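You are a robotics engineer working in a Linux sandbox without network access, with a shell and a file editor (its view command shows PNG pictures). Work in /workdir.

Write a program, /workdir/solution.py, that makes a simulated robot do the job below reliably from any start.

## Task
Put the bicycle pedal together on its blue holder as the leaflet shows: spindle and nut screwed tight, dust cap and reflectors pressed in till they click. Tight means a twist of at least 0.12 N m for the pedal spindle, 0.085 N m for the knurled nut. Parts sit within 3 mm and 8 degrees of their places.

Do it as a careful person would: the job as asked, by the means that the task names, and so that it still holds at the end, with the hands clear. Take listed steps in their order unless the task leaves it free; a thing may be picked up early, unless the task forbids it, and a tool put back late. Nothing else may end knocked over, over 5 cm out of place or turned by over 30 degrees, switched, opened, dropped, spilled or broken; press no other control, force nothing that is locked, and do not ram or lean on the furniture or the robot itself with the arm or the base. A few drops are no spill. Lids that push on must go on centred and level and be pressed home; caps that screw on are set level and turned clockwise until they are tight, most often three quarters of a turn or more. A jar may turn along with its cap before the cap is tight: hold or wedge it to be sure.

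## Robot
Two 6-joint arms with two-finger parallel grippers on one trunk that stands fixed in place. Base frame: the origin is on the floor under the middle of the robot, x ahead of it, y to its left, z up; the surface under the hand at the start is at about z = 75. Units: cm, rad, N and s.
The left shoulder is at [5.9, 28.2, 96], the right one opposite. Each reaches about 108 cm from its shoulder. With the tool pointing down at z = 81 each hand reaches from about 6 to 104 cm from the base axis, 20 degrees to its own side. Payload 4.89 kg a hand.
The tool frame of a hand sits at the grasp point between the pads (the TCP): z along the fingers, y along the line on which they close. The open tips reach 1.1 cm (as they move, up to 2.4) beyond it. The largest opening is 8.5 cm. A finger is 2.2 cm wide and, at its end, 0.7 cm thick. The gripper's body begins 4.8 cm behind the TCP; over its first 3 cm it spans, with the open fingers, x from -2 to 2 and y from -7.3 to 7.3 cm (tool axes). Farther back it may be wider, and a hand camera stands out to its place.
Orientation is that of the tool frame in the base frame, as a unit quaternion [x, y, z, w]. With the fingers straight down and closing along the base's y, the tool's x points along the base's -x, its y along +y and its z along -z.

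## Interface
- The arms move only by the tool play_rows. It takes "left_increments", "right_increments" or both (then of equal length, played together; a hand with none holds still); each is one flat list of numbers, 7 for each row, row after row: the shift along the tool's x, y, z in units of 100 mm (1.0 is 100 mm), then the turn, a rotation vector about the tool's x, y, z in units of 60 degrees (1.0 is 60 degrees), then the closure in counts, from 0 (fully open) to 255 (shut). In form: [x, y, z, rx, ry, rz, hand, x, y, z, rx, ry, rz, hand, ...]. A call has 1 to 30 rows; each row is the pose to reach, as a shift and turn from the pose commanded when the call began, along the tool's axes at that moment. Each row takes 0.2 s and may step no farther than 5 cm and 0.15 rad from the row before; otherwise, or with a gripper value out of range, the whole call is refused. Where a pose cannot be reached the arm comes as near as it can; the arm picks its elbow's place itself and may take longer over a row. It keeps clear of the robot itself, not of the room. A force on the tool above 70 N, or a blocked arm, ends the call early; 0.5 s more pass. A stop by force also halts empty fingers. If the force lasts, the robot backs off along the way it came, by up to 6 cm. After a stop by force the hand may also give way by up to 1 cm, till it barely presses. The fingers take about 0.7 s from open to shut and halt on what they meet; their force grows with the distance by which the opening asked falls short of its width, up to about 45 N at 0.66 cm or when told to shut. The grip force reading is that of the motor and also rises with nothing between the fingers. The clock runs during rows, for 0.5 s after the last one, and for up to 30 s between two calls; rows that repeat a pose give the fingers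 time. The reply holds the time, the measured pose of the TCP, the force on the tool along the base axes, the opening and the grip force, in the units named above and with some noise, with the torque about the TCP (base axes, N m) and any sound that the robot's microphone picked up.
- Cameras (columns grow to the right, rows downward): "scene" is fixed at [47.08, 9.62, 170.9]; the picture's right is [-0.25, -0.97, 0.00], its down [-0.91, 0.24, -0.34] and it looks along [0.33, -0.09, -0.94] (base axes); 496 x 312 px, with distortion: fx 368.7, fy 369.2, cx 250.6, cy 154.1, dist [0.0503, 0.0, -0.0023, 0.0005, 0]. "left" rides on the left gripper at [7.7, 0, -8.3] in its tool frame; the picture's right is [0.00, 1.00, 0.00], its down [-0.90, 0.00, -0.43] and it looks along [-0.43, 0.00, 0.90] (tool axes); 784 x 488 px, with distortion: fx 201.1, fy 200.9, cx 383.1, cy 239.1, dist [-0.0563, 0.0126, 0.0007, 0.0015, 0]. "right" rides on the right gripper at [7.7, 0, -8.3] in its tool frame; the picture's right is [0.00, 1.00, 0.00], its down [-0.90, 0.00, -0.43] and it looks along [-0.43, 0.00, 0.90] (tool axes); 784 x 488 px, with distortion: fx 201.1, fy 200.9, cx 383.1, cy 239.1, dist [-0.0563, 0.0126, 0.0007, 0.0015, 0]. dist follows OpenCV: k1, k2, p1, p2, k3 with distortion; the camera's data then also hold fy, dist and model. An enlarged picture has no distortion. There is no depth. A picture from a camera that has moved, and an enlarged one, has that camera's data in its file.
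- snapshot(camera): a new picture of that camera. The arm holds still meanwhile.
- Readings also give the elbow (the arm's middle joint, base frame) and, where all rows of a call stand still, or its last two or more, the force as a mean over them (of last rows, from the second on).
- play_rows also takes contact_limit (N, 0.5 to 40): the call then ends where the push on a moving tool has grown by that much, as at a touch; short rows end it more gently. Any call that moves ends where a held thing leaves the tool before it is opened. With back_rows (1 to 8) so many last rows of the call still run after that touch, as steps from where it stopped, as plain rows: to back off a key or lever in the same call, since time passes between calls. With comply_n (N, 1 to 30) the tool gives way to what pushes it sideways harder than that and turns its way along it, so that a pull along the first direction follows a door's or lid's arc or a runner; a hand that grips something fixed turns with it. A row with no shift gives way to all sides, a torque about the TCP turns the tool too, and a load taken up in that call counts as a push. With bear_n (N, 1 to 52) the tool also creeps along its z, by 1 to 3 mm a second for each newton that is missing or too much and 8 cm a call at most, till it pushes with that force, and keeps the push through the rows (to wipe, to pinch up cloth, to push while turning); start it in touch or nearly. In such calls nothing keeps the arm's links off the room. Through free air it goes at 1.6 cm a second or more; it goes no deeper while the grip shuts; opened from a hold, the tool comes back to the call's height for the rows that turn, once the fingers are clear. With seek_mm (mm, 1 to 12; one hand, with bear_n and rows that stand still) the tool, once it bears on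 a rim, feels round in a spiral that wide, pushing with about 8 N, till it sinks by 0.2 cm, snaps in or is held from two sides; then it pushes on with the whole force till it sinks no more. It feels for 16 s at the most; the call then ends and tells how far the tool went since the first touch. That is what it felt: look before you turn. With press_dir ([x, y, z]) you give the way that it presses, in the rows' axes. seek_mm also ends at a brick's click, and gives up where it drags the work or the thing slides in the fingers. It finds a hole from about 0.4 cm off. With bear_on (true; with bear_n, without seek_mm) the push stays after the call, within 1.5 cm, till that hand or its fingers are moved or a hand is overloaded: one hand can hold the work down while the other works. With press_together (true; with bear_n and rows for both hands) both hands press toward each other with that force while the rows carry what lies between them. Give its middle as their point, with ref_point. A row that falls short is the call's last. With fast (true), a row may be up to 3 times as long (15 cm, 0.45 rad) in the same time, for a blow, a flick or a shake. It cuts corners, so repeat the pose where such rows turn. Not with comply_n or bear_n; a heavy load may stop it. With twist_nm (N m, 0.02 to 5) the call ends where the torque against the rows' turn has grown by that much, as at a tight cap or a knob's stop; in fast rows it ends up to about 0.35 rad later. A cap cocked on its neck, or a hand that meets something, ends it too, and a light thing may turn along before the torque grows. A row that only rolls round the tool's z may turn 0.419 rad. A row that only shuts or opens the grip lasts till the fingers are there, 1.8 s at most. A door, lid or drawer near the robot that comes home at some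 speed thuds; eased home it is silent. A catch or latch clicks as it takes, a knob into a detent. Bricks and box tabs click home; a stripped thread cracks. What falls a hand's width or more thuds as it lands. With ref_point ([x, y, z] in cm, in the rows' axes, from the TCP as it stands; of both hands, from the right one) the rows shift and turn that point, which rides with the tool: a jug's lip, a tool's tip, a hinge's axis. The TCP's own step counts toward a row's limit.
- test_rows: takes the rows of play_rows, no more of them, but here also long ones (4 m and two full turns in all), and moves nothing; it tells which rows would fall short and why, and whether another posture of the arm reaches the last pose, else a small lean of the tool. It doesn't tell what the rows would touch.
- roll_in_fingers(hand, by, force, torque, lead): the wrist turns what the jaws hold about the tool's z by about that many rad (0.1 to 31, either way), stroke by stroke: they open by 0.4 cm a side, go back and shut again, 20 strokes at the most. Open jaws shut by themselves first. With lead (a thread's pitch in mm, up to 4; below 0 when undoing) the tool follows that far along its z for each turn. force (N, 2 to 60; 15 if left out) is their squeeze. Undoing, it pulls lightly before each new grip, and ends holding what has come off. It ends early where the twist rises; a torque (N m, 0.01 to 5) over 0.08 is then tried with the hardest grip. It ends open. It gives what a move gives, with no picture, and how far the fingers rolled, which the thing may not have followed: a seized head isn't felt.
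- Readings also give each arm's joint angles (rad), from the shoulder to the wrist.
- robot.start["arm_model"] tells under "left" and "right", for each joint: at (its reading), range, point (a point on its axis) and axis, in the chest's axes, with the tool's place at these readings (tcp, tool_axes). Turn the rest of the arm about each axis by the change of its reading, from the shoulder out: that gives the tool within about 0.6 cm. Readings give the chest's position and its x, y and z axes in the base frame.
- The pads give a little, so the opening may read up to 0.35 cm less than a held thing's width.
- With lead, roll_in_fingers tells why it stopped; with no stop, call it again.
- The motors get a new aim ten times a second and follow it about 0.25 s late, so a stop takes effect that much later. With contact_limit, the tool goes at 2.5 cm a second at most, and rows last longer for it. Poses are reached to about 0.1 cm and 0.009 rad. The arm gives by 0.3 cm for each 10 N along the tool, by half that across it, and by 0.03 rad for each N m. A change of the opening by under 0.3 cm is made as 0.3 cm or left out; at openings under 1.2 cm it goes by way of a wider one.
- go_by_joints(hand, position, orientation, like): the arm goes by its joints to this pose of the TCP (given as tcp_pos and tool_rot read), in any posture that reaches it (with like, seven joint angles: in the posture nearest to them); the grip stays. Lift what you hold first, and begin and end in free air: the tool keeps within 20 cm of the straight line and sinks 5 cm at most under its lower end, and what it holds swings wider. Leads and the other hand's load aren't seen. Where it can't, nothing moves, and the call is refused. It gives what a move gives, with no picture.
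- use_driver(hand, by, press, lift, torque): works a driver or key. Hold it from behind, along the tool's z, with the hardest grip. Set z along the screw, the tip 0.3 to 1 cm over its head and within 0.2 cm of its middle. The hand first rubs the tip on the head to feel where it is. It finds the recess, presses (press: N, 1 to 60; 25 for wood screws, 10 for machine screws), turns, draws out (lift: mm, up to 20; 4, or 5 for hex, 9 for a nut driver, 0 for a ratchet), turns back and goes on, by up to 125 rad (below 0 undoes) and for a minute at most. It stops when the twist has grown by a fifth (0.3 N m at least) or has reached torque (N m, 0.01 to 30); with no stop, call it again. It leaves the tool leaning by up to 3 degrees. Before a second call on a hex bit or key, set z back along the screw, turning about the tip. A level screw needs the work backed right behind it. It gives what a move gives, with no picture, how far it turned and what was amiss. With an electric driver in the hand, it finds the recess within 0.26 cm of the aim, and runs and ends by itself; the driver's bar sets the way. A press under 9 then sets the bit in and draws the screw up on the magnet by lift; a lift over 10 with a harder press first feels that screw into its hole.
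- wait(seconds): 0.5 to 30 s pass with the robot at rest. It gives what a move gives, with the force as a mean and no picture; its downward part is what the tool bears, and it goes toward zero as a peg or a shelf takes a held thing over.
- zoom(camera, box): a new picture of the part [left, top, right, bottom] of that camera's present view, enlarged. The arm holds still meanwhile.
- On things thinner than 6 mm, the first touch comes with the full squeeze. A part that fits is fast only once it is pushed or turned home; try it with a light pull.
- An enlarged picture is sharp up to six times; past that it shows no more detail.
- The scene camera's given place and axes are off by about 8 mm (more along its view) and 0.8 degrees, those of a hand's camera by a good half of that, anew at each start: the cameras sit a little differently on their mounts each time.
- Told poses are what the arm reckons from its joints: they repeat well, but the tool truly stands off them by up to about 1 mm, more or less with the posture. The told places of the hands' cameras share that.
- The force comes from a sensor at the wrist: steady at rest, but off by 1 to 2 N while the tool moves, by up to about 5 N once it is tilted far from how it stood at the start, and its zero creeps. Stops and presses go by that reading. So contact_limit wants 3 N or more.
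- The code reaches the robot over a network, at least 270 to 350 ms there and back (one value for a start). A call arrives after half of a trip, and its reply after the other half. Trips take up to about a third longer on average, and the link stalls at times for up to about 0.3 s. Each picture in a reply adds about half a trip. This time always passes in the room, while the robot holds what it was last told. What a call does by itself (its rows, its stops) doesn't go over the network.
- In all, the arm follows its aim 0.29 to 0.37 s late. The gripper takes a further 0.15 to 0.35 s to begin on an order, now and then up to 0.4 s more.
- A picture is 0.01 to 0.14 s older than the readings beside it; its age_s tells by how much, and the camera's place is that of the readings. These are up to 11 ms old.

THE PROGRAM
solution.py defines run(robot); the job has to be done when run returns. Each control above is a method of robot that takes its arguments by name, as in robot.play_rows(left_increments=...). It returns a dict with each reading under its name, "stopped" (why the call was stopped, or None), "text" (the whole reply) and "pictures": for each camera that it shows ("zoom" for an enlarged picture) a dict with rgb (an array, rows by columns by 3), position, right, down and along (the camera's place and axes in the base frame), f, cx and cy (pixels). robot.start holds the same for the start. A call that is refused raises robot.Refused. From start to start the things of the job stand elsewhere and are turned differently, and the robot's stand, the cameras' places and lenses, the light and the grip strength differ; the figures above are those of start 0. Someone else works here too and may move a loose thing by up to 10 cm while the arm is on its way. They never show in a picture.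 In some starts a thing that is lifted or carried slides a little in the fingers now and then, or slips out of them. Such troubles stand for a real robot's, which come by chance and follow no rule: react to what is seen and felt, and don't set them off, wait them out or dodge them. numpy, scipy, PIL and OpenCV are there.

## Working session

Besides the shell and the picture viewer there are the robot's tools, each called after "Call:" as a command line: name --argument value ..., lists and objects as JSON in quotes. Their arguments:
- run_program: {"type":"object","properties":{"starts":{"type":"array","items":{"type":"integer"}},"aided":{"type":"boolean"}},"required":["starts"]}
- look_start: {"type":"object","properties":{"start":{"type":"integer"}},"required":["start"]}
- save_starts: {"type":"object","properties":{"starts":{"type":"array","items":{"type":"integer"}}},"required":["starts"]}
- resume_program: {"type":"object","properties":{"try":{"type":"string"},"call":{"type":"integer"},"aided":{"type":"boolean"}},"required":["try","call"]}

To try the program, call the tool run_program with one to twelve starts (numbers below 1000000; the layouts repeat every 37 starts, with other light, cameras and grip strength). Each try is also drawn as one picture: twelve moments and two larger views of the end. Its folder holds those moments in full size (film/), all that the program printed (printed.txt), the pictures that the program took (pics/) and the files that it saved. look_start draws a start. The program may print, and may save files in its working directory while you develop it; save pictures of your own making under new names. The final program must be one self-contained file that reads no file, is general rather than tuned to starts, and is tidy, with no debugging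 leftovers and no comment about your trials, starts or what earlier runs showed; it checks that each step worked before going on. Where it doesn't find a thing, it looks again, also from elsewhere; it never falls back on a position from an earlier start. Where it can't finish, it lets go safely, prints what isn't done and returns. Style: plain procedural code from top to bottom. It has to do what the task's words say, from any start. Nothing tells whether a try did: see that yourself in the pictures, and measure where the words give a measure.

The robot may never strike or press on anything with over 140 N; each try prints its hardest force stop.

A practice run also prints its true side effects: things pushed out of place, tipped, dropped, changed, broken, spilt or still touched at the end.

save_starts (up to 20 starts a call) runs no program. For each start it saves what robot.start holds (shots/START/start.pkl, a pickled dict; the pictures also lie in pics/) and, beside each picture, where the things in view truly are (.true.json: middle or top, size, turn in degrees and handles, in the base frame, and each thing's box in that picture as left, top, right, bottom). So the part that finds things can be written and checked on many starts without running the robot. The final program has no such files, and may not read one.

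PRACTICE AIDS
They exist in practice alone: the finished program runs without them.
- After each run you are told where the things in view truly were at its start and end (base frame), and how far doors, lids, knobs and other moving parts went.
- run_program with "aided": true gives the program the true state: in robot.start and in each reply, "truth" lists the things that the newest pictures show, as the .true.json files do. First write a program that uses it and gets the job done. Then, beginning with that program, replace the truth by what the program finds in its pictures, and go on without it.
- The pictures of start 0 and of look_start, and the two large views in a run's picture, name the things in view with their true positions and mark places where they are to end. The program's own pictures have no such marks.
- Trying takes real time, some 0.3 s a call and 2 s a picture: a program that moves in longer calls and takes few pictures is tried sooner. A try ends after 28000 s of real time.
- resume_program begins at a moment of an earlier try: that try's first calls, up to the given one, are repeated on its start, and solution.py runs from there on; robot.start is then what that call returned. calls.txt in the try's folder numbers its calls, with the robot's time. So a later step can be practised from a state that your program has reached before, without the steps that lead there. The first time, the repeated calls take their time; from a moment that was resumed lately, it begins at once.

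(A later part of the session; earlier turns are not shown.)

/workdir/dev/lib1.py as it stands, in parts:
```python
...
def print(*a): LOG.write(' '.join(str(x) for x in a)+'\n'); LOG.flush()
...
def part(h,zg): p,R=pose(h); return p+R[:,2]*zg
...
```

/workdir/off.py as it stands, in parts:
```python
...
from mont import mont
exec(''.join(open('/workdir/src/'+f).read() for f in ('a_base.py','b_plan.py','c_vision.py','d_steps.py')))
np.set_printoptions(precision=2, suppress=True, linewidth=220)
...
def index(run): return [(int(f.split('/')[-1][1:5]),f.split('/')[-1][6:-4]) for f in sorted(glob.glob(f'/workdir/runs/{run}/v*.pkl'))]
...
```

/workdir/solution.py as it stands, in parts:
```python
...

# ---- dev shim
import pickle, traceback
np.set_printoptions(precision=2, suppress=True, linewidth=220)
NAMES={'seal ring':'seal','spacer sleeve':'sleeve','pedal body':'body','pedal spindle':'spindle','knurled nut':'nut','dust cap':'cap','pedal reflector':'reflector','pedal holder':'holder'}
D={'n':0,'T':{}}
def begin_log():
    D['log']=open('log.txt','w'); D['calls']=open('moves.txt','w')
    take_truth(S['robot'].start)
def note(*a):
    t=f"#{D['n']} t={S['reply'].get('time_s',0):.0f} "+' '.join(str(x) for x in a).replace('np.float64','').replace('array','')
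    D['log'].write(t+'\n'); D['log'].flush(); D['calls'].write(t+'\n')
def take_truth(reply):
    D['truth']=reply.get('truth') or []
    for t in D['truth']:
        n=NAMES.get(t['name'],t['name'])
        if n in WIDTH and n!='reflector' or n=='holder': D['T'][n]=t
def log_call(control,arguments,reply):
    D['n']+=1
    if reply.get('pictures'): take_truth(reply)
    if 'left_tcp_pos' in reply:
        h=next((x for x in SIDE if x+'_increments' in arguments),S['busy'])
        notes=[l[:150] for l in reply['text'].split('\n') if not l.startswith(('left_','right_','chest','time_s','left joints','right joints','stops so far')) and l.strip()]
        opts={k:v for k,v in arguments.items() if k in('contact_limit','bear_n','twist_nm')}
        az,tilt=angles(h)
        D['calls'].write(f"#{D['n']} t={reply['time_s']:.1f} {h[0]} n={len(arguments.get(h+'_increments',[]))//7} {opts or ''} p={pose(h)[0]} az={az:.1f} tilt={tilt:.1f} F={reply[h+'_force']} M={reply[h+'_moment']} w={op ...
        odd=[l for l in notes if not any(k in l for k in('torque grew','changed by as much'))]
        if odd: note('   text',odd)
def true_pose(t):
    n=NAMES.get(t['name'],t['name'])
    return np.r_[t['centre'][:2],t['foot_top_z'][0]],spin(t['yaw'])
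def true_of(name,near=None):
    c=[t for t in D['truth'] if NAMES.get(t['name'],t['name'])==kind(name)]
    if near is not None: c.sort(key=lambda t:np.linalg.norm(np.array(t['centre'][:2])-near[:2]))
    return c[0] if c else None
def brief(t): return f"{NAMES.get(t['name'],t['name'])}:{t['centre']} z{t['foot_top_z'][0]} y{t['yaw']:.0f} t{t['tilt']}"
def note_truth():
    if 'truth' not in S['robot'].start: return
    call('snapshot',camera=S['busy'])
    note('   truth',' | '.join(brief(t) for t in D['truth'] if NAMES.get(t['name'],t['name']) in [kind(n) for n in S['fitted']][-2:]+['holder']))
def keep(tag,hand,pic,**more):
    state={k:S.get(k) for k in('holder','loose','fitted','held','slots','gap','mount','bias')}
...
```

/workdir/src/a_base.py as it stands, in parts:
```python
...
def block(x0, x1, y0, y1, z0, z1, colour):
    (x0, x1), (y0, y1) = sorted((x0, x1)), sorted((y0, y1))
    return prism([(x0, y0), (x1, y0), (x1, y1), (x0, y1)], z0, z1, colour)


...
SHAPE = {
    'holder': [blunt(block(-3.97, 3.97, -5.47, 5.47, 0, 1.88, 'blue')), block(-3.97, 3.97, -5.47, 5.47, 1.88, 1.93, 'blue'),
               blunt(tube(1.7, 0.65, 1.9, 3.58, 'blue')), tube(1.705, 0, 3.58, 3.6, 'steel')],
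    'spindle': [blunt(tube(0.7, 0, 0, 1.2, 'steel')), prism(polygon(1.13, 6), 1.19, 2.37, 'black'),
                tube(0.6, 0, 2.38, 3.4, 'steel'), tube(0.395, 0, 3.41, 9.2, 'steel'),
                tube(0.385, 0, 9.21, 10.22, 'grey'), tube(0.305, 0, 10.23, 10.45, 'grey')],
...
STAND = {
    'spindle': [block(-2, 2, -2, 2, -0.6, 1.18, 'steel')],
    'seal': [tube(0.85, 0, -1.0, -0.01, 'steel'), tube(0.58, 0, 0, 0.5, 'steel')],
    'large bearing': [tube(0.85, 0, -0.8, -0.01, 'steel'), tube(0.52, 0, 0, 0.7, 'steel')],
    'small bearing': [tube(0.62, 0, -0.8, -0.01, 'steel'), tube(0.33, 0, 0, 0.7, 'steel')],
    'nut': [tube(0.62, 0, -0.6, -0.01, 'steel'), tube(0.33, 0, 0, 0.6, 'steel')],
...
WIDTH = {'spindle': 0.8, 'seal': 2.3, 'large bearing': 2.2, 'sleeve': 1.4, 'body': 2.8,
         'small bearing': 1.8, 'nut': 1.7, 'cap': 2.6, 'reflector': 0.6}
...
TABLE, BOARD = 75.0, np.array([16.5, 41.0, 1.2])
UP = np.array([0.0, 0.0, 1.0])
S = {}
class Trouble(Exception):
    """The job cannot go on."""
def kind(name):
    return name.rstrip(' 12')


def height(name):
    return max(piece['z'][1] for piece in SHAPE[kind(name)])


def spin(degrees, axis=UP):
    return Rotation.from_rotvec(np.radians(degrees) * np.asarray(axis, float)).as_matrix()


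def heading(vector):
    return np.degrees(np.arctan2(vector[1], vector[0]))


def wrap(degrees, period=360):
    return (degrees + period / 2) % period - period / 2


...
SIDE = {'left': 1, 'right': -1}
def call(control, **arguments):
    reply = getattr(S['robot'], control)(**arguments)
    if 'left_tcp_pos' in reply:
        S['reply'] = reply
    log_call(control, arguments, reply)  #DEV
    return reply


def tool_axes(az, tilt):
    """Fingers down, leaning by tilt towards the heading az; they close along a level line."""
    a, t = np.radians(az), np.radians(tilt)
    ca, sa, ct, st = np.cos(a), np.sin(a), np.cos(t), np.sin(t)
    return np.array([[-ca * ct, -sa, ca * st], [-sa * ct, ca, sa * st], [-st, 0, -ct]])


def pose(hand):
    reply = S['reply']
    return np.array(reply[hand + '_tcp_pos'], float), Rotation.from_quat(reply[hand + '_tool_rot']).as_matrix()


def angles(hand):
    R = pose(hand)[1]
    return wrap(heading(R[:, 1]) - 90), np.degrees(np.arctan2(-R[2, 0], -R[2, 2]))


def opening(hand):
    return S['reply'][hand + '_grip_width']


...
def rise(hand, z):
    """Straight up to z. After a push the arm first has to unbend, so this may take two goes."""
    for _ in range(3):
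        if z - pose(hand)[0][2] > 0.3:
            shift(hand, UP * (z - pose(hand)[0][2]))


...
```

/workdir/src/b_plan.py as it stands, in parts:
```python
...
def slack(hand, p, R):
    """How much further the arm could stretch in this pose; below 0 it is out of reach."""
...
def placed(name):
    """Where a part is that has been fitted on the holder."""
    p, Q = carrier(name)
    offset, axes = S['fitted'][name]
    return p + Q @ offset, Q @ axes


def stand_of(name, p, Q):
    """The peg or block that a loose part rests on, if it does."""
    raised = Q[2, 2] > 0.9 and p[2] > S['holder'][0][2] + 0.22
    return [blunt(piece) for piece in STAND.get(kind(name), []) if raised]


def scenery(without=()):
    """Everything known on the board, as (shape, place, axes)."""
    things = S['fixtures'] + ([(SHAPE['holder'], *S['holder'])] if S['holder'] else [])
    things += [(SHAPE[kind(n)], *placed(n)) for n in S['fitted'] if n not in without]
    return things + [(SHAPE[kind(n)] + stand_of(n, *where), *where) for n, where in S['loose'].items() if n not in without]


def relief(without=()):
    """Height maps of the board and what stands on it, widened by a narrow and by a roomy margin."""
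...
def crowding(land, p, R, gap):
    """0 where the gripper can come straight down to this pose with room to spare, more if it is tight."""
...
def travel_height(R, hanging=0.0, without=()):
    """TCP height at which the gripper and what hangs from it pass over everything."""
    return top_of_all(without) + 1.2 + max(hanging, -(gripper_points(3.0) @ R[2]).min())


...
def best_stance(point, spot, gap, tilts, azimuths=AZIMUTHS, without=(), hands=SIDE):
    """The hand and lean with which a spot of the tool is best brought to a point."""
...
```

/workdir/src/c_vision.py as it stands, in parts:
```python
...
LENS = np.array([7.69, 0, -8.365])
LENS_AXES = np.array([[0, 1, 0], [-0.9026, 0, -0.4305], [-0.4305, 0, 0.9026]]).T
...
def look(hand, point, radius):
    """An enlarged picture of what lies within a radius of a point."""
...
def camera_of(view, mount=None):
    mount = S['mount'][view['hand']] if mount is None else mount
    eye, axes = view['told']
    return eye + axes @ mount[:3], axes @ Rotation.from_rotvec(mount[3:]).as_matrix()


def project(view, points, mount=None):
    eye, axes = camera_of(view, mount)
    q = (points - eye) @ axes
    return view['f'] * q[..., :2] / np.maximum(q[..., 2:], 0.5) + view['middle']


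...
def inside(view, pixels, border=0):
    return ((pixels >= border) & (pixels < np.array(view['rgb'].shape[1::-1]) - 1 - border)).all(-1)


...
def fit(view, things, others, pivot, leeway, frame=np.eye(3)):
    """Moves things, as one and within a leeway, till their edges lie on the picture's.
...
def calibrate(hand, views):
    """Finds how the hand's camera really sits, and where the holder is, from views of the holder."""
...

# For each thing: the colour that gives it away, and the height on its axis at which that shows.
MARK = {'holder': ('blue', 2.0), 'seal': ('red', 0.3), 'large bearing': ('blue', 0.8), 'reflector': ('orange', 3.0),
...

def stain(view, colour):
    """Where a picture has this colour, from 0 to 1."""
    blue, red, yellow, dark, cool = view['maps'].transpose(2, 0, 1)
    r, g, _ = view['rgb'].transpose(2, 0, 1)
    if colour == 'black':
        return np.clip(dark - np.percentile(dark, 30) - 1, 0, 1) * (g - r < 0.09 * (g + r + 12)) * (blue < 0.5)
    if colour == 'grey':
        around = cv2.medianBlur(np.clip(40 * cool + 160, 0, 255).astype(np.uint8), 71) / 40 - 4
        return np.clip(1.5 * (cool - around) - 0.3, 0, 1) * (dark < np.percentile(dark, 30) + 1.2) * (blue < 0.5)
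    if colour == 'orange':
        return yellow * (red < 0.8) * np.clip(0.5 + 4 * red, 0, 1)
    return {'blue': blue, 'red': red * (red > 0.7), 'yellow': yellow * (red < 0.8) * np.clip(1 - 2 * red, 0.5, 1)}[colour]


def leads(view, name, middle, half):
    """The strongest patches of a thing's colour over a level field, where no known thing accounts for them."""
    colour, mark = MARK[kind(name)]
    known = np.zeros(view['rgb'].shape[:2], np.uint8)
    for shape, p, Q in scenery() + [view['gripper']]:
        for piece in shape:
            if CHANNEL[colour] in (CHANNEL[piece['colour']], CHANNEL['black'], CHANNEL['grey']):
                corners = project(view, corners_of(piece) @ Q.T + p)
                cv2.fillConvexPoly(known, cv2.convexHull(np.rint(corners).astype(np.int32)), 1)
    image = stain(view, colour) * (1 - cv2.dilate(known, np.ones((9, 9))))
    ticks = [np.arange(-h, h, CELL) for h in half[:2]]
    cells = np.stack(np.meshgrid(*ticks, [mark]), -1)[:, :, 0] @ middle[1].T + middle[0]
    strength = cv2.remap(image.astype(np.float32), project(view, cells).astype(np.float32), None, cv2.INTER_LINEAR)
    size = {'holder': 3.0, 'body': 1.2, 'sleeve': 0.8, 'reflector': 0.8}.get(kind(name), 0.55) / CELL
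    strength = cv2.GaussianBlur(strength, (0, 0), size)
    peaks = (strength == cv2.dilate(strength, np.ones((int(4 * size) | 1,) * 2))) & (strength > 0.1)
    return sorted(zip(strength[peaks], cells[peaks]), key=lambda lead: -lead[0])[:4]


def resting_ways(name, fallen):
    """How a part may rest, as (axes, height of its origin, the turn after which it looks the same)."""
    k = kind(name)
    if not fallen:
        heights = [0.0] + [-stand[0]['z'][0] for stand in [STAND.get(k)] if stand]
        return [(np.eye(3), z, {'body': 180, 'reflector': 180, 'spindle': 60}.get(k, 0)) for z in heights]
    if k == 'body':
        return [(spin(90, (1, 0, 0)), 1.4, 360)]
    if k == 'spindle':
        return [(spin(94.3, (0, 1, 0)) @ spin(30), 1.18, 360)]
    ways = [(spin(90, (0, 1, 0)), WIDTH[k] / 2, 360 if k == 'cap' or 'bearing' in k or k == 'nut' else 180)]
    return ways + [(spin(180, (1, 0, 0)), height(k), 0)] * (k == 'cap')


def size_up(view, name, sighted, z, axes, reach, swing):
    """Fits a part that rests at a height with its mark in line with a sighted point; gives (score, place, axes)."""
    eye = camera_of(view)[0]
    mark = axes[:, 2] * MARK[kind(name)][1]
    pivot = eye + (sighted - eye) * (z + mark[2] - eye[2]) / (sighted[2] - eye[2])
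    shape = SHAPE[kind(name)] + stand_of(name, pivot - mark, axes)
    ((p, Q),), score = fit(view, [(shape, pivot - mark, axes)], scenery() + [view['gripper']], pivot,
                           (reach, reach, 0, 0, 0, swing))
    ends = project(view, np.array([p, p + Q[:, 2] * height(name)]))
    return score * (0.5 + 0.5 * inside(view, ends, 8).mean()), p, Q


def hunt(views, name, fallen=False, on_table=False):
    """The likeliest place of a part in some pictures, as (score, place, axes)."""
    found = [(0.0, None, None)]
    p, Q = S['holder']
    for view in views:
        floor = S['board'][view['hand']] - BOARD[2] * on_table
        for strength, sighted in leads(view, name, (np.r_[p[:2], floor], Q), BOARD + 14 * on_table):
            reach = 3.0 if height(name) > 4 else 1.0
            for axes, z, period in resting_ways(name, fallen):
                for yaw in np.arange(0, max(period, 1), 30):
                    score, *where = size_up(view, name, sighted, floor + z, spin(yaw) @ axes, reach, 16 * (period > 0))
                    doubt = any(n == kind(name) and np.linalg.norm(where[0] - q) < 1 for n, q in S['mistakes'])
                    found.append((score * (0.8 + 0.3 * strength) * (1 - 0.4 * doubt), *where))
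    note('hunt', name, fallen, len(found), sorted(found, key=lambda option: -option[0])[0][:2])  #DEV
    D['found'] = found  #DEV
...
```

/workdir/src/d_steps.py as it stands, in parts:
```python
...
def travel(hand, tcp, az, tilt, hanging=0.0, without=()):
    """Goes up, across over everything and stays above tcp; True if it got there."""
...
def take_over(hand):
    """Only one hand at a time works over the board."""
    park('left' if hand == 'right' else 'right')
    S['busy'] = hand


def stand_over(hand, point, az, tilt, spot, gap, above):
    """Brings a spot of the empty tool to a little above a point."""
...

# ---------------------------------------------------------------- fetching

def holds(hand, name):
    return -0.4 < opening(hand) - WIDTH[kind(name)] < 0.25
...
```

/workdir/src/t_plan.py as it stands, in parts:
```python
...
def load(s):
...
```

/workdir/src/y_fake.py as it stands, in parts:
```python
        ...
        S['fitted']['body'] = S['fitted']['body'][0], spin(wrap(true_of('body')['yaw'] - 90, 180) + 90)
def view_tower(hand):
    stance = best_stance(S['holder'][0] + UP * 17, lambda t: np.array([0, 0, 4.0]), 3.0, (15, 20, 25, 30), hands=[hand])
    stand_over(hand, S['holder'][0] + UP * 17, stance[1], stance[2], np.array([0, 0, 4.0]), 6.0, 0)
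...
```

```bash
cd /workdir; python3 - <<'E'
s=open('src/c_vision.py').read()
a=s.index("# For each thing: the colour that gives it away"); b=s.index("def stain(")
s=s[:a]+'''# For each thing: the colour that gives it away, the height on its axis at which that shows,
# and the score with which it is believed from afar.
MARK = {'holder': ('blue', 2.0, 0.45), 'seal': ('red', 0.3, 0.5), 'large bearing': ('blue', 0.8, 0.5),
        'reflector': ('orange', 3.0, 0.58), 'sleeve': ('yellow', 2.5, 0.5), 'small bearing': ('yellow', 0.8, 0.5),
        'cap': ('black', 1.0, 0.6), 'spindle': ('black', 1.8, 0.42), 'body': ('black', 3.0, 0.38),
        'nut': ('grey', 0.9, 0.33)}
SYMMETRY = {'holder': 180, 'body': 180, 'reflector': 180, 'spindle': 60}


'''+s[b:]
s=s.replace("colour, mark = MARK[kind(name)]","colour, mark, _ = MARK[kind(name)]")
s=s.replace("""    return sorted(zip(strength[peaks], cells[peaks]), key=lambda lead: -lead[0])[:4]
""","""    peaks &= strength > 0.4 * strength.max()
    return sorted(zip(strength[peaks], cells[peaks]), key=lambda lead: -lead[0])[:4]
""")
a=s.index("def resting_ways")
s=s[:a]+'''def resting_ways(name, fallen):
    """How a part may rest, as (axes, height of its origin, the turn after which it looks the same)."""
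    k = kind(name)
    ways = [(np.eye(3), z, SYMMETRY.get(k, 0)) for z in ([0, -STAND[k][0]['z'][0]] if k in STAND else [0])]
    if not fallen:
        return ways
    if k == 'body':
        return ways + [(spin(90, (1, 0, 0)), 1.4, 360)]
    if k == 'spindle':
        return ways + [(spin(94.3, (0, 1, 0)) @ spin(30), 1.18, 360)]
    ways.append((spin(90, (0, 1, 0)), WIDTH[k] / 2, 180 if k in ('seal', 'sleeve', 'reflector') else 360))
    return ways + [(spin(180, (1, 0, 0)), height(k), 0)] * (k == 'cap')


def floor_under(hand, point):
    p, Q = S['holder']
    return S['board'][hand] - BOARD[2] * (np.abs((point - p) @ Q)[:2] > BOARD[:2] + 0.5).any()


def size_up(view, name, sighted, z, axes, reach, swing):
    """Fits a part that rests at a height with its mark in line with a sighted point; gives (score, place, axes)."""
    eye = camera_of(view)[0]
    mark = axes[:, 2] * MARK[kind(name)][1]
    pivot = eye + (sighted - eye) * (z + mark[2] - eye[2]) / (sighted[2] - eye[2])
    shape = SHAPE[kind(name)] + stand_of(name, pivot - mark, axes)
    ((p, Q),), score = fit(view, [(shape, pivot - mark, axes)], scenery() + [view['gripper']], pivot,
                           (reach, reach, 0, 0, 0, swing))
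    ends = project(view, np.array([p, p + Q[:, 2] * height(name)]))
    return score * (0.5 + 0.5 * inside(view, ends, 8).mean()), p, Q


def hunt(views, name, fallen=False, margin=0):
    """Looks for a part in some pictures of the board and a margin around it; True if it was found."""
    found = [(0.0, None, None)]
    for view in views:
        for strength, sighted in leads(view, name, S['holder'], BOARD + margin):
            floor = floor_under(view['hand'], sighted)
            for axes, z, period in resting_ways(name, fallen):
                for yaw in np.arange(0, max(period, 1), 30):
                    score, p, Q = size_up(view, name, sighted, floor + z, spin(yaw) @ axes, 3.0 if height(name) > 4 else 1.0,
                                          16 * (period > 0))
                    doubt = any(n == kind(name) and np.linalg.norm(p - q) < 1 for n, q in S['mistakes'])
                    bonus = 0.1 * bool(stand_of(name, p, Q)) * (-1 if fallen else 1)
                    found.append((score * (0.8 + 0.3 * strength + bonus - 0.3 * doubt), p, Q))
    score, p, Q = max(found, key=lambda option: option[0])
    note_hunt(name, found)  #DEV
    if score > MARK[kind(name)][2]:
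        S['loose'][name] = p, Q
    return name in S['loose']
'''
open('src/c_vision.py','w').write(s)

open('src/e_sight.py','w').write('''

# ---------------------------------------------------------------- looking about

PARTS = ('seal', 'large bearing', 'reflector 1', 'reflector 2', 'sleeve', 'small bearing', 'cap', 'spindle', 'body', 'nut')
# Views of the holder that pin down a camera: (az, tilt, the holder's place along the tool's x and z).
SURVEY = ((100, 0, 4, 10), (100, 0, 4, 4), (60, 50, 10, 4), (60, 50, 10, 20), (0, 0, 10, 20),
          (-80, 50, 10, 4), (-100, 0, 4, 4), (-120, 50, 10, 20))


def drawn_in(hand, tcp, R):
    """The place nearest to tcp, on the way to the shoulder, that the arm reaches with ease."""
    inward = ([6, 42 * SIDE[hand], 0] - tcp) * [1, 1, 0]
    places = [tcp + k * inward / np.linalg.norm(inward) for k in range(30)]
    return next((p for p in places if slack(hand, p, R) > 0.5), places[-1])


def overlook(hand, point, az, radius):
    """A picture of the surroundings of a point from well above."""
    take_over(hand)
    rise(hand, travel_height(pose(hand)[1]))
    S['gap'][hand] = 0
    R = tool_axes(az, 20)
    travel(hand, drawn_in(hand, point + spin(az) @ [-13.5, 0, 29] - R @ LENS, R), az, 20)
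    return look(hand, point, radius)


def find_holder():
    for hand, y in (('right', -5), ('left', 10), ('right', -30), ('left', 30)):
        middle = np.array([80, y, TABLE + BOARD[2]])
        view = overlook(hand, middle, 0, 26)
        found = [(0, None)]
        for _, sighted in leads(view, 'holder', (middle, np.eye(3)), (25, 40)):
            for yaw in range(0, 180, 30):
                (where,), score = fit(view, [(SHAPE['holder'], sighted - 2 * UP, spin(yaw))], [view['gripper']], sighted,
                                      (2.5, 2.5, 2.5, 0, 0, 16))
                found.append((score, where))
        score, where = max(found, key=lambda option: option[0])
        note('holder', len(found), round(score, 2), where and where[0])  #DEV
        if score > MARK['holder'][2]:
            S['holder'] = where[0], spin(wrap(heading(where[1][:, 0]), 180))
            return
    raise Trouble('the blue holder cannot be found')


def gauge(hand):
    """Looks at the holder from all round to learn how the hand's camera sits."""
    views, land = [], relief()
    for az, tilt, x, z in SURVEY:
        R, target = tool_axes(az * SIDE[hand], tilt), S['holder'][0] + 3 * UP
        tcp = target - R @ [x, 0, z]
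        tcp = drawn_in(hand, np.r_[tcp[:2], max(tcp[2], travel_height(R))], R)
        across, down, depth = (target - tcp - R @ LENS) @ R @ LENS_AXES
        clear = -0.85 < down / depth < (0.08 if abs(across / depth) < 0.6 else 0.4) and abs(across / depth) < 1.1
        if clear and crowding(land, tcp, R, 0) == 0 and travel(hand, tcp, az * SIDE[hand], tilt):
            views.append(look(hand, target - UP, 8))
    return calibrate(hand, views)


def survey():
    """Finds the holder and every part. Till they are known, the hands stay above the tallest of them."""
    S['fixtures'] = [([block(-1, 1, -1, 1, 0, BOARD[2] + 12, 'steel')], TABLE * UP, np.eye(3))]
    find_holder()
    views = []
    for hand in ('right', 'left'):
        for y in (9, 29):
            p, Q = S['holder']
            views.append(overlook(hand, p + Q @ [-3.5, y * SIDE[hand], 0], 0, 16.5))
        if not (gauge(hand) or gauge(hand)):
            raise Trouble(f'the {hand} camera does not see the holder clearly')
    for name in PARTS:
        hunt(views, name)
    for name in PARTS:
        if name not in S['loose']:
            search(name)
    S['fixtures'] = []


def search(name):
    """Looks for a part: first where it was last seen, then all over the board, then from other sides."""
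    p, Q = S['holder']
    last = S['last seen'].get(name, p)
    spots = sorted((p + Q @ [-3.5, y, 0] for y in (-29, -9, 9, 29)), key=lambda spot: np.linalg.norm(spot - last))
    stations = [(np.r_[last[:2], p[2]], 0, 13)] + [(spot, 0, 16.5) for spot in spots]
    stations += [(spot + Q @ [x, 0, 0], az, 14) for x, az in ((7, 70), (7, -70), (-14, 0)) for spot in spots]
    for count, (point, az, radius) in enumerate(stations):
        hand = S['busy'] if point[1] * SIDE[S['busy']] > -12 else 'left' if point[1] > 0 else 'right'
        if hunt([overlook(hand, point, az, radius)], name, fallen=True, margin=14 * (count > 4)):
            return
    raise Trouble(f'the {name} cannot be found')


def close_look(hand, name, p, Q):
    return look(hand, p + Q[:, 2] * 0.55 * height(name), {'spindle': 6.5, 'body': 5.0}.get(name, max(2.4, 0.7 * height(name))))


def sight(hand, name, where, reach):
    """Measures a loose part from close by; None if it is not within reach of where it was."""
    p, Q = where
    view = close_look(hand, name, p, Q)
    mark = p + Q[:, 2] * MARK[kind(name)][1]
    score, p, Q = max((size_up(view, name, mark, floor_under(hand, p) + z, Q, reach, 15 * (period > 0))
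                       for axes, z, period in resting_ways(name, True) if abs(axes[2, 2] - Q[2, 2]) < 0.5),
                      key=lambda option: option[0])
    if name in ('seal', 'large bearing') and score > 0.7:
        shape = SHAPE[name] + stand_of(name, p, Q)
        ((by_size, _),), _ = fit(view, [(shape, p, Q)], [view['gripper']], p, (0.02, 0.02, 0.02, 0, 0, 0))
        p = p + 0.5 * (by_size - p) * (abs(by_size[2] - p[2]) < 0.2)
    note_sight(hand, name, score, p, Q)  #DEV
    return (p, Q) if score > 0.7 * MARK[kind(name)][2] else None


def sight_held():
    """Checks how the held part sits between the fingers, and takes note if it has slid."""
    hand, name, foot, axes = S['held']
    tcp, R = pose(hand)
    things = [(SHAPE[kind(name)], tcp + R @ foot, R @ axes)]
    view = close_look(hand, name, *things[0][1:])
    others = scenery() + [view['gripper']]
    pivot = tcp + R @ [0, 0, 1.5]
    ((p, Q),), as_taken = fit(view, things, others, pivot, (0.02, 0.02, 0, 0, 0, 0), R)
    ((slid, axes),), score = fit(view, things, others, pivot, (0.7, 0.02, 0.7, 0, 12, 0), R)
    note_held(as_taken, R.T @ (p - things[0][1]), score, R.T @ (slid - things[0][1]), slid, axes)  #DEV
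    if score > max(1.15 * as_taken + 0.03, 0.6 * MARK[kind(name)][2]):
        S['held'] = hand, name, R.T @ (slid - tcp), R.T @ axes
    elif as_taken > 0.6 * MARK[kind(name)][2]:
        S['held'] = hand, name, R.T @ (p - tcp), S['held'][3]
    return max(score, as_taken) > 0.6 * MARK[kind(name)][2]


def in_hand():
    """The held part as a thing in the room, if there is one."""
    if S['held'] is None:
        return []
    hand, name, foot, axes = S['held']
    tcp, R = pose(hand)
    return [(SHAPE[kind(name)], tcp + R @ foot, R @ axes)]


def sight_turn(view, name, seeds, leeway):
    """Finds how a fitted part is turned, and within a leeway how high it sits; gives the score."""
    p, Q = placed(name)
    others = scenery([name] + [n for n in S['fitted'] if kind(n) == 'reflector']) + in_hand() + [view['gripper']]
    ((p, Q),), score = max((fit(view, [(SHAPE[name], p, spin(yaw) @ Q)], others, p + 2 * UP, leeway) for yaw in seeds),
                           key=lambda option: option[1])
    note('turn', name, round(score, 2), p - S['holder'][0], round(heading(Q[:, 0]), 1), true_brief(name))  #DEV
    if score > 0.3:
        S['fitted'][name] = np.r_[0, 0, p[2] - S['holder'][0][2]], S['holder'][1].T @ Q
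    return score


def sight_tower(hand):
    """Measures the holder again as this hand sees it, and the body's turn on it; True if they were seen."""
    p, Q = S['holder']
    view = look(hand, p + UP * (6 if 'body' in S['fitted'] else 2.5), 7.5)
    others = scenery()[len(S['fixtures']) + 1:] + in_hand() + [view['gripper']]
    (where,), score = fit(view, [(SHAPE['holder'], p, Q)], others, p + 2 * UP, (0.4, 0.4, 0.02, 0, 0, 3))
    note('tower', hand, round(score, 2), where[0], round(heading(where[1][:, 0]), 1), true_brief('holder'))  #DEV
    if score > 0.4 and abs(where[0][2] - S['board'][hand]) < 0.3:
        S['holder'] = where
    if 'body' in S['fitted']:
        leeway = (0.02, 0.02, 0, 0, 0, 15)
        return sight_turn(view, 'body', [0], leeway) > 0.4 or sight_turn(view, 'body', range(0, 180, 20), leeway) > 0.3
    return score > 0.4


def sight_hexagon(hand):
    view = look(hand, placed('spindle')[0] + 1.8 * UP, 2.8)
    return sight_turn(view, 'spindle', (0, 20, 40), (0, 0, 0.6, 0, 0, 11)) > 0.3


def view_tower(hand):
    """Looks down on the tower from close above it."""
    point, spot = S['holder'][0] + 17 * UP, np.array([0, 0, 4.0])
    stance = best_stance(point, lambda tilt: spot, 6.0, (15, 20, 25, 30, 35))
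    if stance is None:
        raise Trouble('no hand can look at the pedal')
    hand, az, tilt = stance
    stand_over(hand, point, az, tilt, spot, 6.0, 0)
    return sight_tower(hand)
'''.replace("def view_tower(hand):","def view_tower():"))

open('src/x_truth.py','w').write('''

# ---- dev shim
import pickle, traceback, inspect
np.set_printoptions(precision=2, suppress=True, linewidth=220)
NAMES={'seal ring':'seal','spacer sleeve':'sleeve','pedal body':'body','pedal spindle':'spindle','knurled nut':'nut','dust cap':'cap','pedal reflector':'reflector','pedal holder':'holder'}
D={'n':0,'T':{},'all':[]}
def begin_log():
    D['log']=open('log.txt','w'); D['calls']=open('moves.txt','w')
    take_truth(S['robot'].start)
def note(*a):
    t=f"#{D['n']} t={S['reply'].get('time_s',0):.0f} "+' '.join(str(x) for x in a).replace('np.float64','').replace('array','').replace('\\n','')
    D['log'].write(t+'\\n'); D['log'].flush(); D['calls'].write(t+'\\n')
def tname(t): return NAMES.get(t['name'],t['name'])
def take_truth(reply):
    D['truth']=reply.get('truth') or []
    for t in D['truth']:
        D['all']=[u for u in D['all'] if u['name']!=t['name'] or (tname(t)=='reflector' and np.linalg.norm(np.subtract(u['centre'],t['centre']))>1)]+[t]
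def log_call(control,arguments,reply):
    D['n']+=1
    if reply.get('pictures'): take_truth(reply)
    if 'left_tcp_pos' in reply and control!='zoom':
        h=next((x for x in SIDE if x+'_increments' in arguments),S['busy'])
        notes=[l[:150] for l in reply['text'].split('\\n') if not l.startswith(('left_','right_','chest','time_s','left joints','right joints','stops so far')) and l.strip()]
        opts={k:v for k,v in arguments.items() if k in('contact_limit','bear_n','twist_nm','seek_mm','comply_n')}
        az,tilt=angles(h)
        D['calls'].write(f"#{D['n']} t={reply['time_s']:.1f} {h[0]} n={len(arguments.get(h+'_increments',[]))//7} {opts or ''} p={pose(h)[0]} az={az:.1f} tilt={tilt:.1f} F={reply[h+'_force']} M={reply[h+'_moment']} w={opening(h)} g={reply[h+'_grasp_force']} {notes or ''}\\n"); D['calls'].flush()
        odd=[l for l in notes if not any(k in l for k in('torque grew','changed by as much'))]
        if odd: note('   text',odd)
def true_of(name,near=None,pool='truth'):
    c=[t for t in D[pool] if tname(t)==kind(name)]
    if near is not None: c.sort(key=lambda t:np.linalg.norm(np.array(t['centre'][:2])-near[:2]))
    return c[0] if c else None
def brief(t): return t and f"{tname(t)}:{t['centre']} z{t['foot_top_z'][0]} y{t['yaw']:.0f} t{t['tilt']}"
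def true_brief(name): return brief(true_of(name))
def true_error(name,p,Q,pool='truth'):
    t=true_of(name,p,pool)
    if t is None: return None
    return p+Q[:,2]*height(name)/2-t['centre'], t['tilt'], wrap(heading(Q[:,0])-t['yaw'],SYMMETRY.get(kind(name),1e-3))
def note_hunt(name,found):
    sc,p,Q=max(found,key=lambda f:f[0])
    if p is None: return note('hunt',name,'nothing')
    w=max([f for f in found[1:] if np.linalg.norm(f[1][:2]-p[:2])>2.5],key=lambda f:f[0],default=(0,p))
    e=true_error(name,p,Q,'all')
    note('hunt',name,len(found),f'{sc:.2f}',p-S['holder'][0],f'up {Q[2,2]:.1f}','err',e and (e[0],e[1],round(e[2])),f'| other {w[0]:.2f}',w[1]-S['holder'][0],'WRONG' if e and np.linalg.norm(e[0])>1.2 else '')
def note_sight(hand,name,score,p,Q):
    e=true_error(name,p,Q); L=tool_axes(angles(hand)[0],0)
    note('sight',name,hand[0],f'{score:.2f}','err',e and (e[0]@L*[1,1,-1],e[1],round(e[2],1)),'OFF' if e and np.linalg.norm(e[0])>0.35 else '')
def note_held(s0,d0,s1,d1,p1,Q1):
    hand,name,foot,axes=S['held']; tcp,R=pose(hand); e=true_error(name,tcp+R@foot,R@axes)
    tilt=np.degrees(Rotation.from_matrix(R.T@Q1@axes.T).as_rotvec()[1])
    note('held',name,f'{s0:.2f}',d0,f'free {s1:.2f}',d1,f'{tilt:.1f}','true slide',e and (-e[0]@R,e[1],round(e[2],1)),'SLID' if e and (np.linalg.norm(e[0])>0.3 or 1.5<e[1]<178) else '')
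def note_truth():
    if 'truth' not in S['robot'].start: return
    call('snapshot',camera=S['busy'])
    note('   truth',' | '.join(brief(t) for t in D['truth'] if tname(t) in [kind(n) for n in S['fitted']][-2:]+['holder']))
def keep(hand,pic):
    tag=next(f.function for f in inspect.stack()[2:] if f.function not in('look','close_look'))
    state={k:S.get(k) for k in('holder','loose','fitted','held','slots','gap','mount','board','fixtures')}
    pic={k:v for k,v in pic.items() if k!='rgb'}
    name=next((f.frame.f_locals['name'] for f in inspect.stack()[2:5] if 'name' in f.frame.f_locals),'')
    pickle.dump(dict(n=D['n'],tag=tag,name=name,hand=hand,pic=pic,pose=pose(hand),width=opening(hand),truth=D['truth'],state=state),open(f"v{D['n']:04d}_{tag}.pkl",'wb'))
''')
E
cat > build.sh <<'E'
#!/bin/bash
cd /workdir/src
F="a_base.py b_plan.py c_vision.py d_move.py e_sight.py f_steps.py"
case $1 in
 dev) cat $F x_truth.py $2 > ../solution.py;;
 final) cat $F | grep -v '#DEV$' > ../solution.py;;
esac
python3 -m py_compile ../solution.py && wc -l ../solution.py
E
python3 - <<'E'
s=open('/workdir/src/d_steps.py').read()
a=s.index("\n\n# ---------------------------------------------------------------- fetching")
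open('/workdir/src/d_move.py','w').write(s[:a]); open('/workdir/src/f_steps.py','w').write(s[a:])
E
mkdir -p dev/old; mv src/d_steps.py src/y_fake.py src/t_plan.py dev/old/; sed -i "s/'d_steps.py'))/'d_move.py','e_sight.py','f_steps.py'))/" off.py; grep -n "exec" off.py; python3 -c "
import json
T=json.load(open('/workdir/shots/0/pics/000_scene.true.json')); print(T if isinstance(T,list) else T.keys()); "| cut -c1-900
```

```text
6:exec(''.join(open('/workdir/src/'+f).read() for f in ('a_base.py','b_plan.py','c_vision.py','d_move.py','e_sight.py','f_steps.py')))
dict_keys(['time_s', 'things'])
```

```bash
cd /workdir/runs; grep -h "text" 021_*/log.txt | sed 's/^#[0-9]* t=[0-9]* *//' | sed 's/[0-9.]\+/N/g' | sort | uniq -c | sort -rn | head -20; sed -n '/===== nut/,/===== dust/p' 021_start0/moves.txt | cut -c1-190 | sed -n '14,95p'
```

```text
      3 text ['heard: snap']
      1 text ['stopped in row N (left hand): the held thing left the tool; the commanded pose is now the measured one']
#303 t=540.9 r n=3 {'contact_limit': 5} p=[83.93  3.92 91.35] az=50.1 tilt=6.0 F=[-0.4, 0.0, 1.0] M=[0.06, 0.03, 0.03] w=1.72 g=45.0 ["stopped in row 3 (right hand): the force on the tool ch
#303 t=541 set nut foot 12.64 enough 12.8
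#304 t=542.8 r n=4 {'bear_n': 4} p=[83.95  3.92 91.35] az=50.3 tilt=5.9 F=[-2.9, 0.0, 3.8] M=[0.01, 0.16, 0.05] w=1.72 g=44.4 
#305 t=546.6 r n=14 {'bear_n': 4} p=[83.91  4.04 91.31] az=-4.7 tilt=5.8 F=[-3.0, 0.9, 2.9] M=[-0.11, 0.05, 0.03] w=1.72 g=44.8 
#305 t=547 twisted in nut 12.6
#306 t=548.6 r n=1  p=[83.9   4.04 91.32] az=-4.7 tilt=5.8 F=[0.6, 0.5, -0.3] M=[-0.1, 0.07, 0.02] w=2.48 g=0.1 
#306 t=549 strokes nut ('left', 0, (90.0), (-150.0))
#307 t=549.9 r n=1  p=[84.    4.   93.08] az=-4.7 tilt=5.8 F=[0.1, 0.4, -0.1] M=[-0.1, 0.02, 0.0] w=2.48 g=0.1 
#308 t=554.3 r n=17  p=[ 44.76 -47.81 100.01] az=-0.2 tilt=10.4 F=[0.2, 0.4, 0.0] M=[-0.08, 0.05, 0.0] w=2.48 g=0.1 
#309 t=558.4 l n=15  p=[84.12  3.98 95.8 ] az=90.2 tilt=0.0 F=[0.2, -0.6, 0.7] M=[0.07, 0.03, -0.02] w=2.65 g=0.1 
#310 t=559.6 l n=1  p=[84.13  4.02 95.81] az=90.0 tilt=-0.1 F=[-0.1, -0.2, 0.7] M=[0.04, -0.01, -0.01] w=2.65 g=0.1 
#312 t=562.1 l n=5  p=[84.11  4.06 91.28] az=90.0 tilt=-0.1 F=[0.3, -0.3, 1.2] M=[0.05, 0.04, 0.02] w=2.65 g=0.2 
#313 t=563.7 l n=1  p=[84.09  4.06 91.31] az=90.0 tilt=0.3 F=[-1.1, -0.6, 1.6] M=[0.09, 0.02, 0.01] w=1.72 g=45.0 
#314 t=567.3 l n=12 {'twist_nm': 0.08} p=[84.03  3.93 91.23] az=-150.5 tilt=0.4 F=[-2.7, 0.0, 0.6] M=[0.12, 0.15, 0.02] w=1.72 g=44.3 
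#314 t=567 stroke nut 0.82 None
#315 t=568.9 l n=1  p=[84.12  3.92 91.23] az=-149.9 tilt=0.4 F=[0.2, -0.5, 0.4] M=[0.07, 0.03, -0.01] w=2.6 g=0.1 
#316 t=572.3 l n=12  p=[83.99  4.06 91.23] az=89.8 tilt=0.4 F=[0.3, -0.4, 0.4] M=[0.05, 0.04, -0.02] w=2.6 g=0.1 
#317 t=573.5 l n=1  p=[84.08  4.02 91.19] az=89.8 tilt=-0.2 F=[0.1, 0.0, 0.6] M=[-0.01, 0.0, -0.02] w=2.6 g=0.0 
#318 t=575.3 l n=1  p=[84.08  4.03 91.2 ] az=89.8 tilt=-0.2 F=[0.0, -0.2, 0.5] M=[0.03, 0.02, -0.01] w=1.72 g=45.1 
#319 t=579.9 l n=12 {'twist_nm': 0.08} p=[84.04  3.95 91.12] az=-150.0 tilt=0.0 F=[-3.7, 1.4, 1.2] M=[0.0, 0.11, 0.0] w=1.72 g=44.9 
#319 t=580 stroke nut 1.49 None
#320 t=581.6 l n=1  p=[84.16  3.91 91.12] az=-150.1 tilt=-0.1 F=[-0.4, -0.3, 0.8] M=[0.03, -0.05, -0.01] w=2.6 g=0.1 
#321 t=585.2 l n=13  p=[83.93  3.98 91.1 ] az=90.2 tilt=-0.2 F=[0.0, -0.1, 0.4] M=[0.01, 0.0, -0.02] w=2.6 g=0.0 
#322 t=586.4 l n=1  p=[84.05  4.03 91.12] az=90.0 tilt=-0.2 F=[0.1, -0.8, 0.3] M=[0.09, 0.0, -0.01] w=2.6 g=0.1 
#323 t=588.2 l n=1  p=[84.07  4.03 91.11] az=90.0 tilt=-0.1 F=[0.5, -0.3, 0.3] M=[0.04, 0.01, -0.02] w=1.72 g=45.5 
#324 t=592.8 l n=12 {'twist_nm': 0.08} p=[84.02  3.92 91.04] az=-150.3 tilt=0.1 F=[-3.5, -0.1, 0.9] M=[0.07, 0.07, -0.01] w=1.72 g=44.6 
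#324 t=593 stroke nut 2.15 None
#325 t=594.4 l n=1  p=[84.12  3.94 91.09] az=-150.3 tilt=-0.4 F=[-0.4, -0.8, 0.4] M=[0.1, -0.06, -0.01] w=2.6 g=0.1 
#326 t=598.1 l n=13  p=[84.06  4.03 91.09] az=90.2 tilt=-0.2 F=[-0.1, -0.5, 0.4] M=[0.07, -0.02, -0.02] w=2.6 g=0.1 
#327 t=599.3 l n=1  p=[84.05  4.02 90.99] az=90.0 tilt=-0.0 F=[0.2, -0.4, 0.7] M=[0.05, 0.02, -0.02] w=2.6 g=0.0 
#328 t=601.1 l n=1  p=[84.07  4.02 91.  ] az=90.0 tilt=-0.0 F=[1.5, -0.5, 0.8] M=[0.05, -0.01, -0.01] w=1.72 g=45.2 
#329 t=604.5 l n=12 {'twist_nm': 0.08} p=[84.06  3.93 90.89] az=-150.0 tilt=0.1 F=[-0.6, -0.1, 0.7] M=[0.04, 0.03, 0.0] w=1.72 g=44.7 
#329 t=604 stroke nut 2.82 None
#330 t=606.1 l n=1  p=[84.06  3.93 90.89] az=-150.0 tilt=0.1 F=[0.3, -0.1, 0.6] M=[0.01, 0.04, -0.02] w=2.56 g=0.2 
#331 t=609.5 l n=12  p=[84.1   4.08 90.99] az=90.0 tilt=0.2 F=[-0.3, -0.7, 0.5] M=[0.09, -0.05, -0.01] w=2.56 g=0.0 
#332 t=610.8 l n=1  p=[84.07  3.99 90.88] az=89.8 tilt=-0.1 F=[0.2, -0.5, 0.3] M=[0.07, 0.02, -0.01] w=2.56 g=0.1 
#333 t=612.6 l n=1  p=[84.08  4.   90.92] az=89.8 tilt=-0.1 F=[-0.4, -0.5, 0.5] M=[0.08, 0.0, -0.01] w=1.72 g=45.1 
#334 t=616.0 l n=12 {'twist_nm': 0.08} p=[84.05  3.95 90.84] az=-149.9 tilt=-0.1 F=[-2.9, 0.1, 1.3] M=[0.04, 0.2, 0.0] w=1.72 g=44.6 
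#334 t=616 stroke nut 3.49 None
#335 t=617.9 l n=1  p=[84.05  3.95 90.84] az=-150.3 tilt=-0.0 F=[0.3, 0.1, 0.9] M=[-0.01, 0.05, -0.01] w=2.6 g=0.0 
#336 t=621.5 l n=13  p=[84.16  4.12 90.87] az=90.4 tilt=-0.1 F=[0.5, -0.9, 0.5] M=[0.12, 0.06, -0.02] w=2.6 g=0.2 
#337 t=622.7 l n=1  p=[84.1   3.92 90.86] az=89.8 tilt=0.1 F=[0.3, -0.1, 0.4] M=[0.0, 0.03, -0.02] w=2.6 g=0.0 
#338 t=624.5 l n=1  p=[84.08  3.94 90.85] az=89.8 tilt=-0.0 F=[-1.3, -0.5, 0.8] M=[0.06, 0.03, 0.0] w=1.72 g=44.2 
#339 t=628.7 l n=12 {'twist_nm': 0.08} p=[84.08  4.   90.76] az=-150.3 tilt=0.3 F=[-2.9, -2.7, 0.2] M=[0.1, 0.1, 0.01] w=1.72 g=45.0 
#339 t=629 stroke nut 4.16 None
#340 t=631.2 l n=1  p=[84.07  4.   90.76] az=-150.3 tilt=0.3 F=[0.2, -0.3, 0.2] M=[0.02, 0.02, -0.01] w=2.56 g=0.1 
#341 t=634.8 l n=13  p=[84.26  4.08 90.75] az=90.4 tilt=0.2 F=[0.0, -0.6, 0.6] M=[0.07, -0.01, -0.01] w=2.56 g=0.0 
#342 t=636.0 l n=1  p=[84.05  4.04 90.72] az=90.1 tilt=0.0 F=[0.4, -0.3, 0.2] M=[0.02, 0.05, -0.02] w=2.56 g=0.0 
#343 t=637.6 l n=1  p=[84.07  4.03 90.77] az=90.1 tilt=0.2 F=[1.0, -0.3, 0.7] M=[0.02, -0.03, 0.01] w=1.68 g=44.7 
#344 t=641.0 l n=12 {'twist_nm': 0.08} p=[84.01  3.93 90.69] az=-150.2 tilt=0.2 F=[-0.2, -0.5, 1.3] M=[0.08, 0.02, 0.01] w=1.68 g=45.3 
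#344 t=641 stroke nut 4.82 None
#345 t=642.6 l n=1  p=[84.01  3.93 90.7 ] az=-150.2 tilt=0.2 F=[-0.1, -0.6, 1.2] M=[0.07, 0.0, 0.0] w=2.56 g=0.0 
#346 t=646.2 l n=13  p=[84.19  4.12 90.76] az=90.0 tilt=0.2 F=[-0.3, -0.6, 0.4] M=[0.07, -0.04, -0.01] w=2.56 g=0.0 
#347 t=647.5 l n=1  p=[84.04  3.97 90.74] az=89.9 tilt=0.0 F=[0.1, -0.4, 0.8] M=[0.04, 0.03, -0.01] w=2.56 g=0.0 
#348 t=649.1 l n=1  p=[84.08  3.97 90.7 ] az=89.8 tilt=-0.2 F=[0.8, 0.1, 0.9] M=[-0.03, -0.02, 0.01] w=1.68 g=44.7 
#349 t=652.7 l n=12 {'twist_nm': 0.08} p=[84.08  4.   90.63] az=-149.8 tilt=0.0 F=[0.1, -0.7, 0.4] M=[0.02, -0.04, 0.01] w=1.68 g=44.5 
#349 t=653 stroke nut 5.49 None
#350 t=654.3 l n=1  p=[84.06  4.   90.63] az=-149.8 tilt=-0.2 F=[0.0, 0.1, 0.4] M=[-0.03, -0.02, -0.01] w=2.56 g=0.0 
#351 t=657.7 l n=12  p=[84.2   4.08 90.62] az=90.2 tilt=-0.1 F=[0.1, -0.4, 0.4] M=[0.04, 0.0, -0.01] w=2.56 g=0.1 
#352 t=658.9 l n=1  p=[84.05  3.99 90.63] az=90.0 tilt=-0.2 F=[-0.1, -0.2, 0.5] M=[0.02, -0.04, 0.01] w=2.56 g=0.1 
#353 t=660.7 l n=1  p=[84.06  3.98 90.63] az=90.0 tilt=-0.3 F=[-0.4, 0.0, 0.6] M=[-0.02, -0.1, 0.01] w=1.68 g=45.1 
#354 t=663.7 l n=12 {'twist_nm': 0.08} p=[84.07  4.   90.58] az=-84.0 tilt=-0.7 F=[-1.5, -0.1, 0.2] M=[-0.03, -0.02, -0.08] w=1.72 g=44.6 ['stopped in row 11 (left hand): the torque grew by 
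#354 t=664 stroke nut 5.97 stopped in row 11 (left hand): the torque grew by the amount
#355 t=665.3 l n=1  p=[84.07  4.   90.58] az=-82.6 tilt=-0.5 F=[0.1, -0.1, 0.3] M=[0.0, 0.0, -0.01] w=2.6 g=0.1 
#356 t=668.1 l n=9  p=[84.15  3.97 90.57] az=90.2 tilt=-0.4 F=[-0.4, 0.3, 0.7] M=[-0.05, -0.06, -0.01] w=2.6 g=0.0 
#357 t=669.3 l n=1  p=[84.06  3.99 90.55] az=90.2 tilt=-0.2 F=[0.4, 0.1, 0.6] M=[-0.02, 0.05, -0.02] w=2.6 g=0.1 
#358 t=670.7 l n=2  p=[84.07  3.99 90.55] az=90.2 tilt=-0.2 F=[0.1, 0.1, 0.4] M=[-0.02, 0.0, -0.02] w=2.6 g=0.0 
#359 t=672.1 l n=2  p=[84.07  3.99 90.55] az=90.2 tilt=-0.2 F=[0.1, 0.0, 0.4] M=[0.0, -0.01, -0.02] w=2.6 g=0.0 
#360 t=673.5 l n=2  p=[84.07  3.99 90.55] az=90.2 tilt=-0.2 F=[0.1, -0.1, 0.4] M=[0.01, 0.01, -0.01] w=2.6 g=0.1 
#361 t=674.9 l n=2  p=[84.07  3.99 90.55] az=90.2 tilt=-0.2 F=[0.1, 0.0, 0.4] M=[0.0, 0.0, -0.01] w=2.6 g=0.0 
#362 t=676.5 l n=1  p=[84.08  3.99 90.56] az=90.0 tilt=-0.2 F=[0.9, -0.3, 0.4] M=[0.03, 0.04, -0.07] w=1.68 g=44.8 
#363 t=678.3 l n=4  p=[84.08  3.99 90.56] az=82.3 tilt=-0.3 F=[0.3, -0.1, 1.3] M=[0.03, 0.03, 0.07] w=1.68 g=45.1 
#363 t=678 twist 82 0.085 1.68
#364 t=680.1 l n=4  p=[84.08  3.99 90.56] az=78.0 tilt=-0.3 F=[0.9, -0.4, 0.3] M=[0.04, 0.11, 0.05] w=1.68 g=45.0 
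#364 t=680 twist 78 0.065 1.68
#365 t=682.0 l n=4  p=[84.09  4.   90.55] az=74.2 tilt=-0.2 F=[0.3, -0.4, 0.4] M=[0.08, -0.04, 0.08] w=1.68 g=44.7 
#365 t=682 twist 74 0.095 1.68
#366 t=683.8 l n=4  p=[84.09  4.   90.55] az=70.3 tilt=-0.2 F=[-1.0, -0.3, 0.5] M=[0.06, -0.07, 0.11] w=1.68 g=44.3 
#367 t=685.2 l n=2  p=[84.09  4.   90.55] az=70.2 tilt=-0.3 F=[-0.4, -0.5, 0.5] M=[0.06, -0.03, 0.05] w=1.68 g=45.1 
#368 t=686.6 l n=2  p=[84.09  3.99 90.55] az=70.2 tilt=-0.3 F=[-0.7, -0.3, 0.9] M=[0.05, -0.07, 0.05] w=1.68 g=45.3 
#369 t=688.0 l n=2  p=[84.09  4.   90.55] az=70.2 tilt=-0.3 F=[-0.5, -0.4, 0.7] M=[0.05, -0.04, 0.04] w=1.68 g=44.9 
#370 t=689.5 l n=2  p=[84.09  4.   90.55] az=70.2 tilt=-0.3 F=[-0.2, -0.2, 0.6] M=[0.04, -0.02, 0.04] w=1.68 g=44.8 
```

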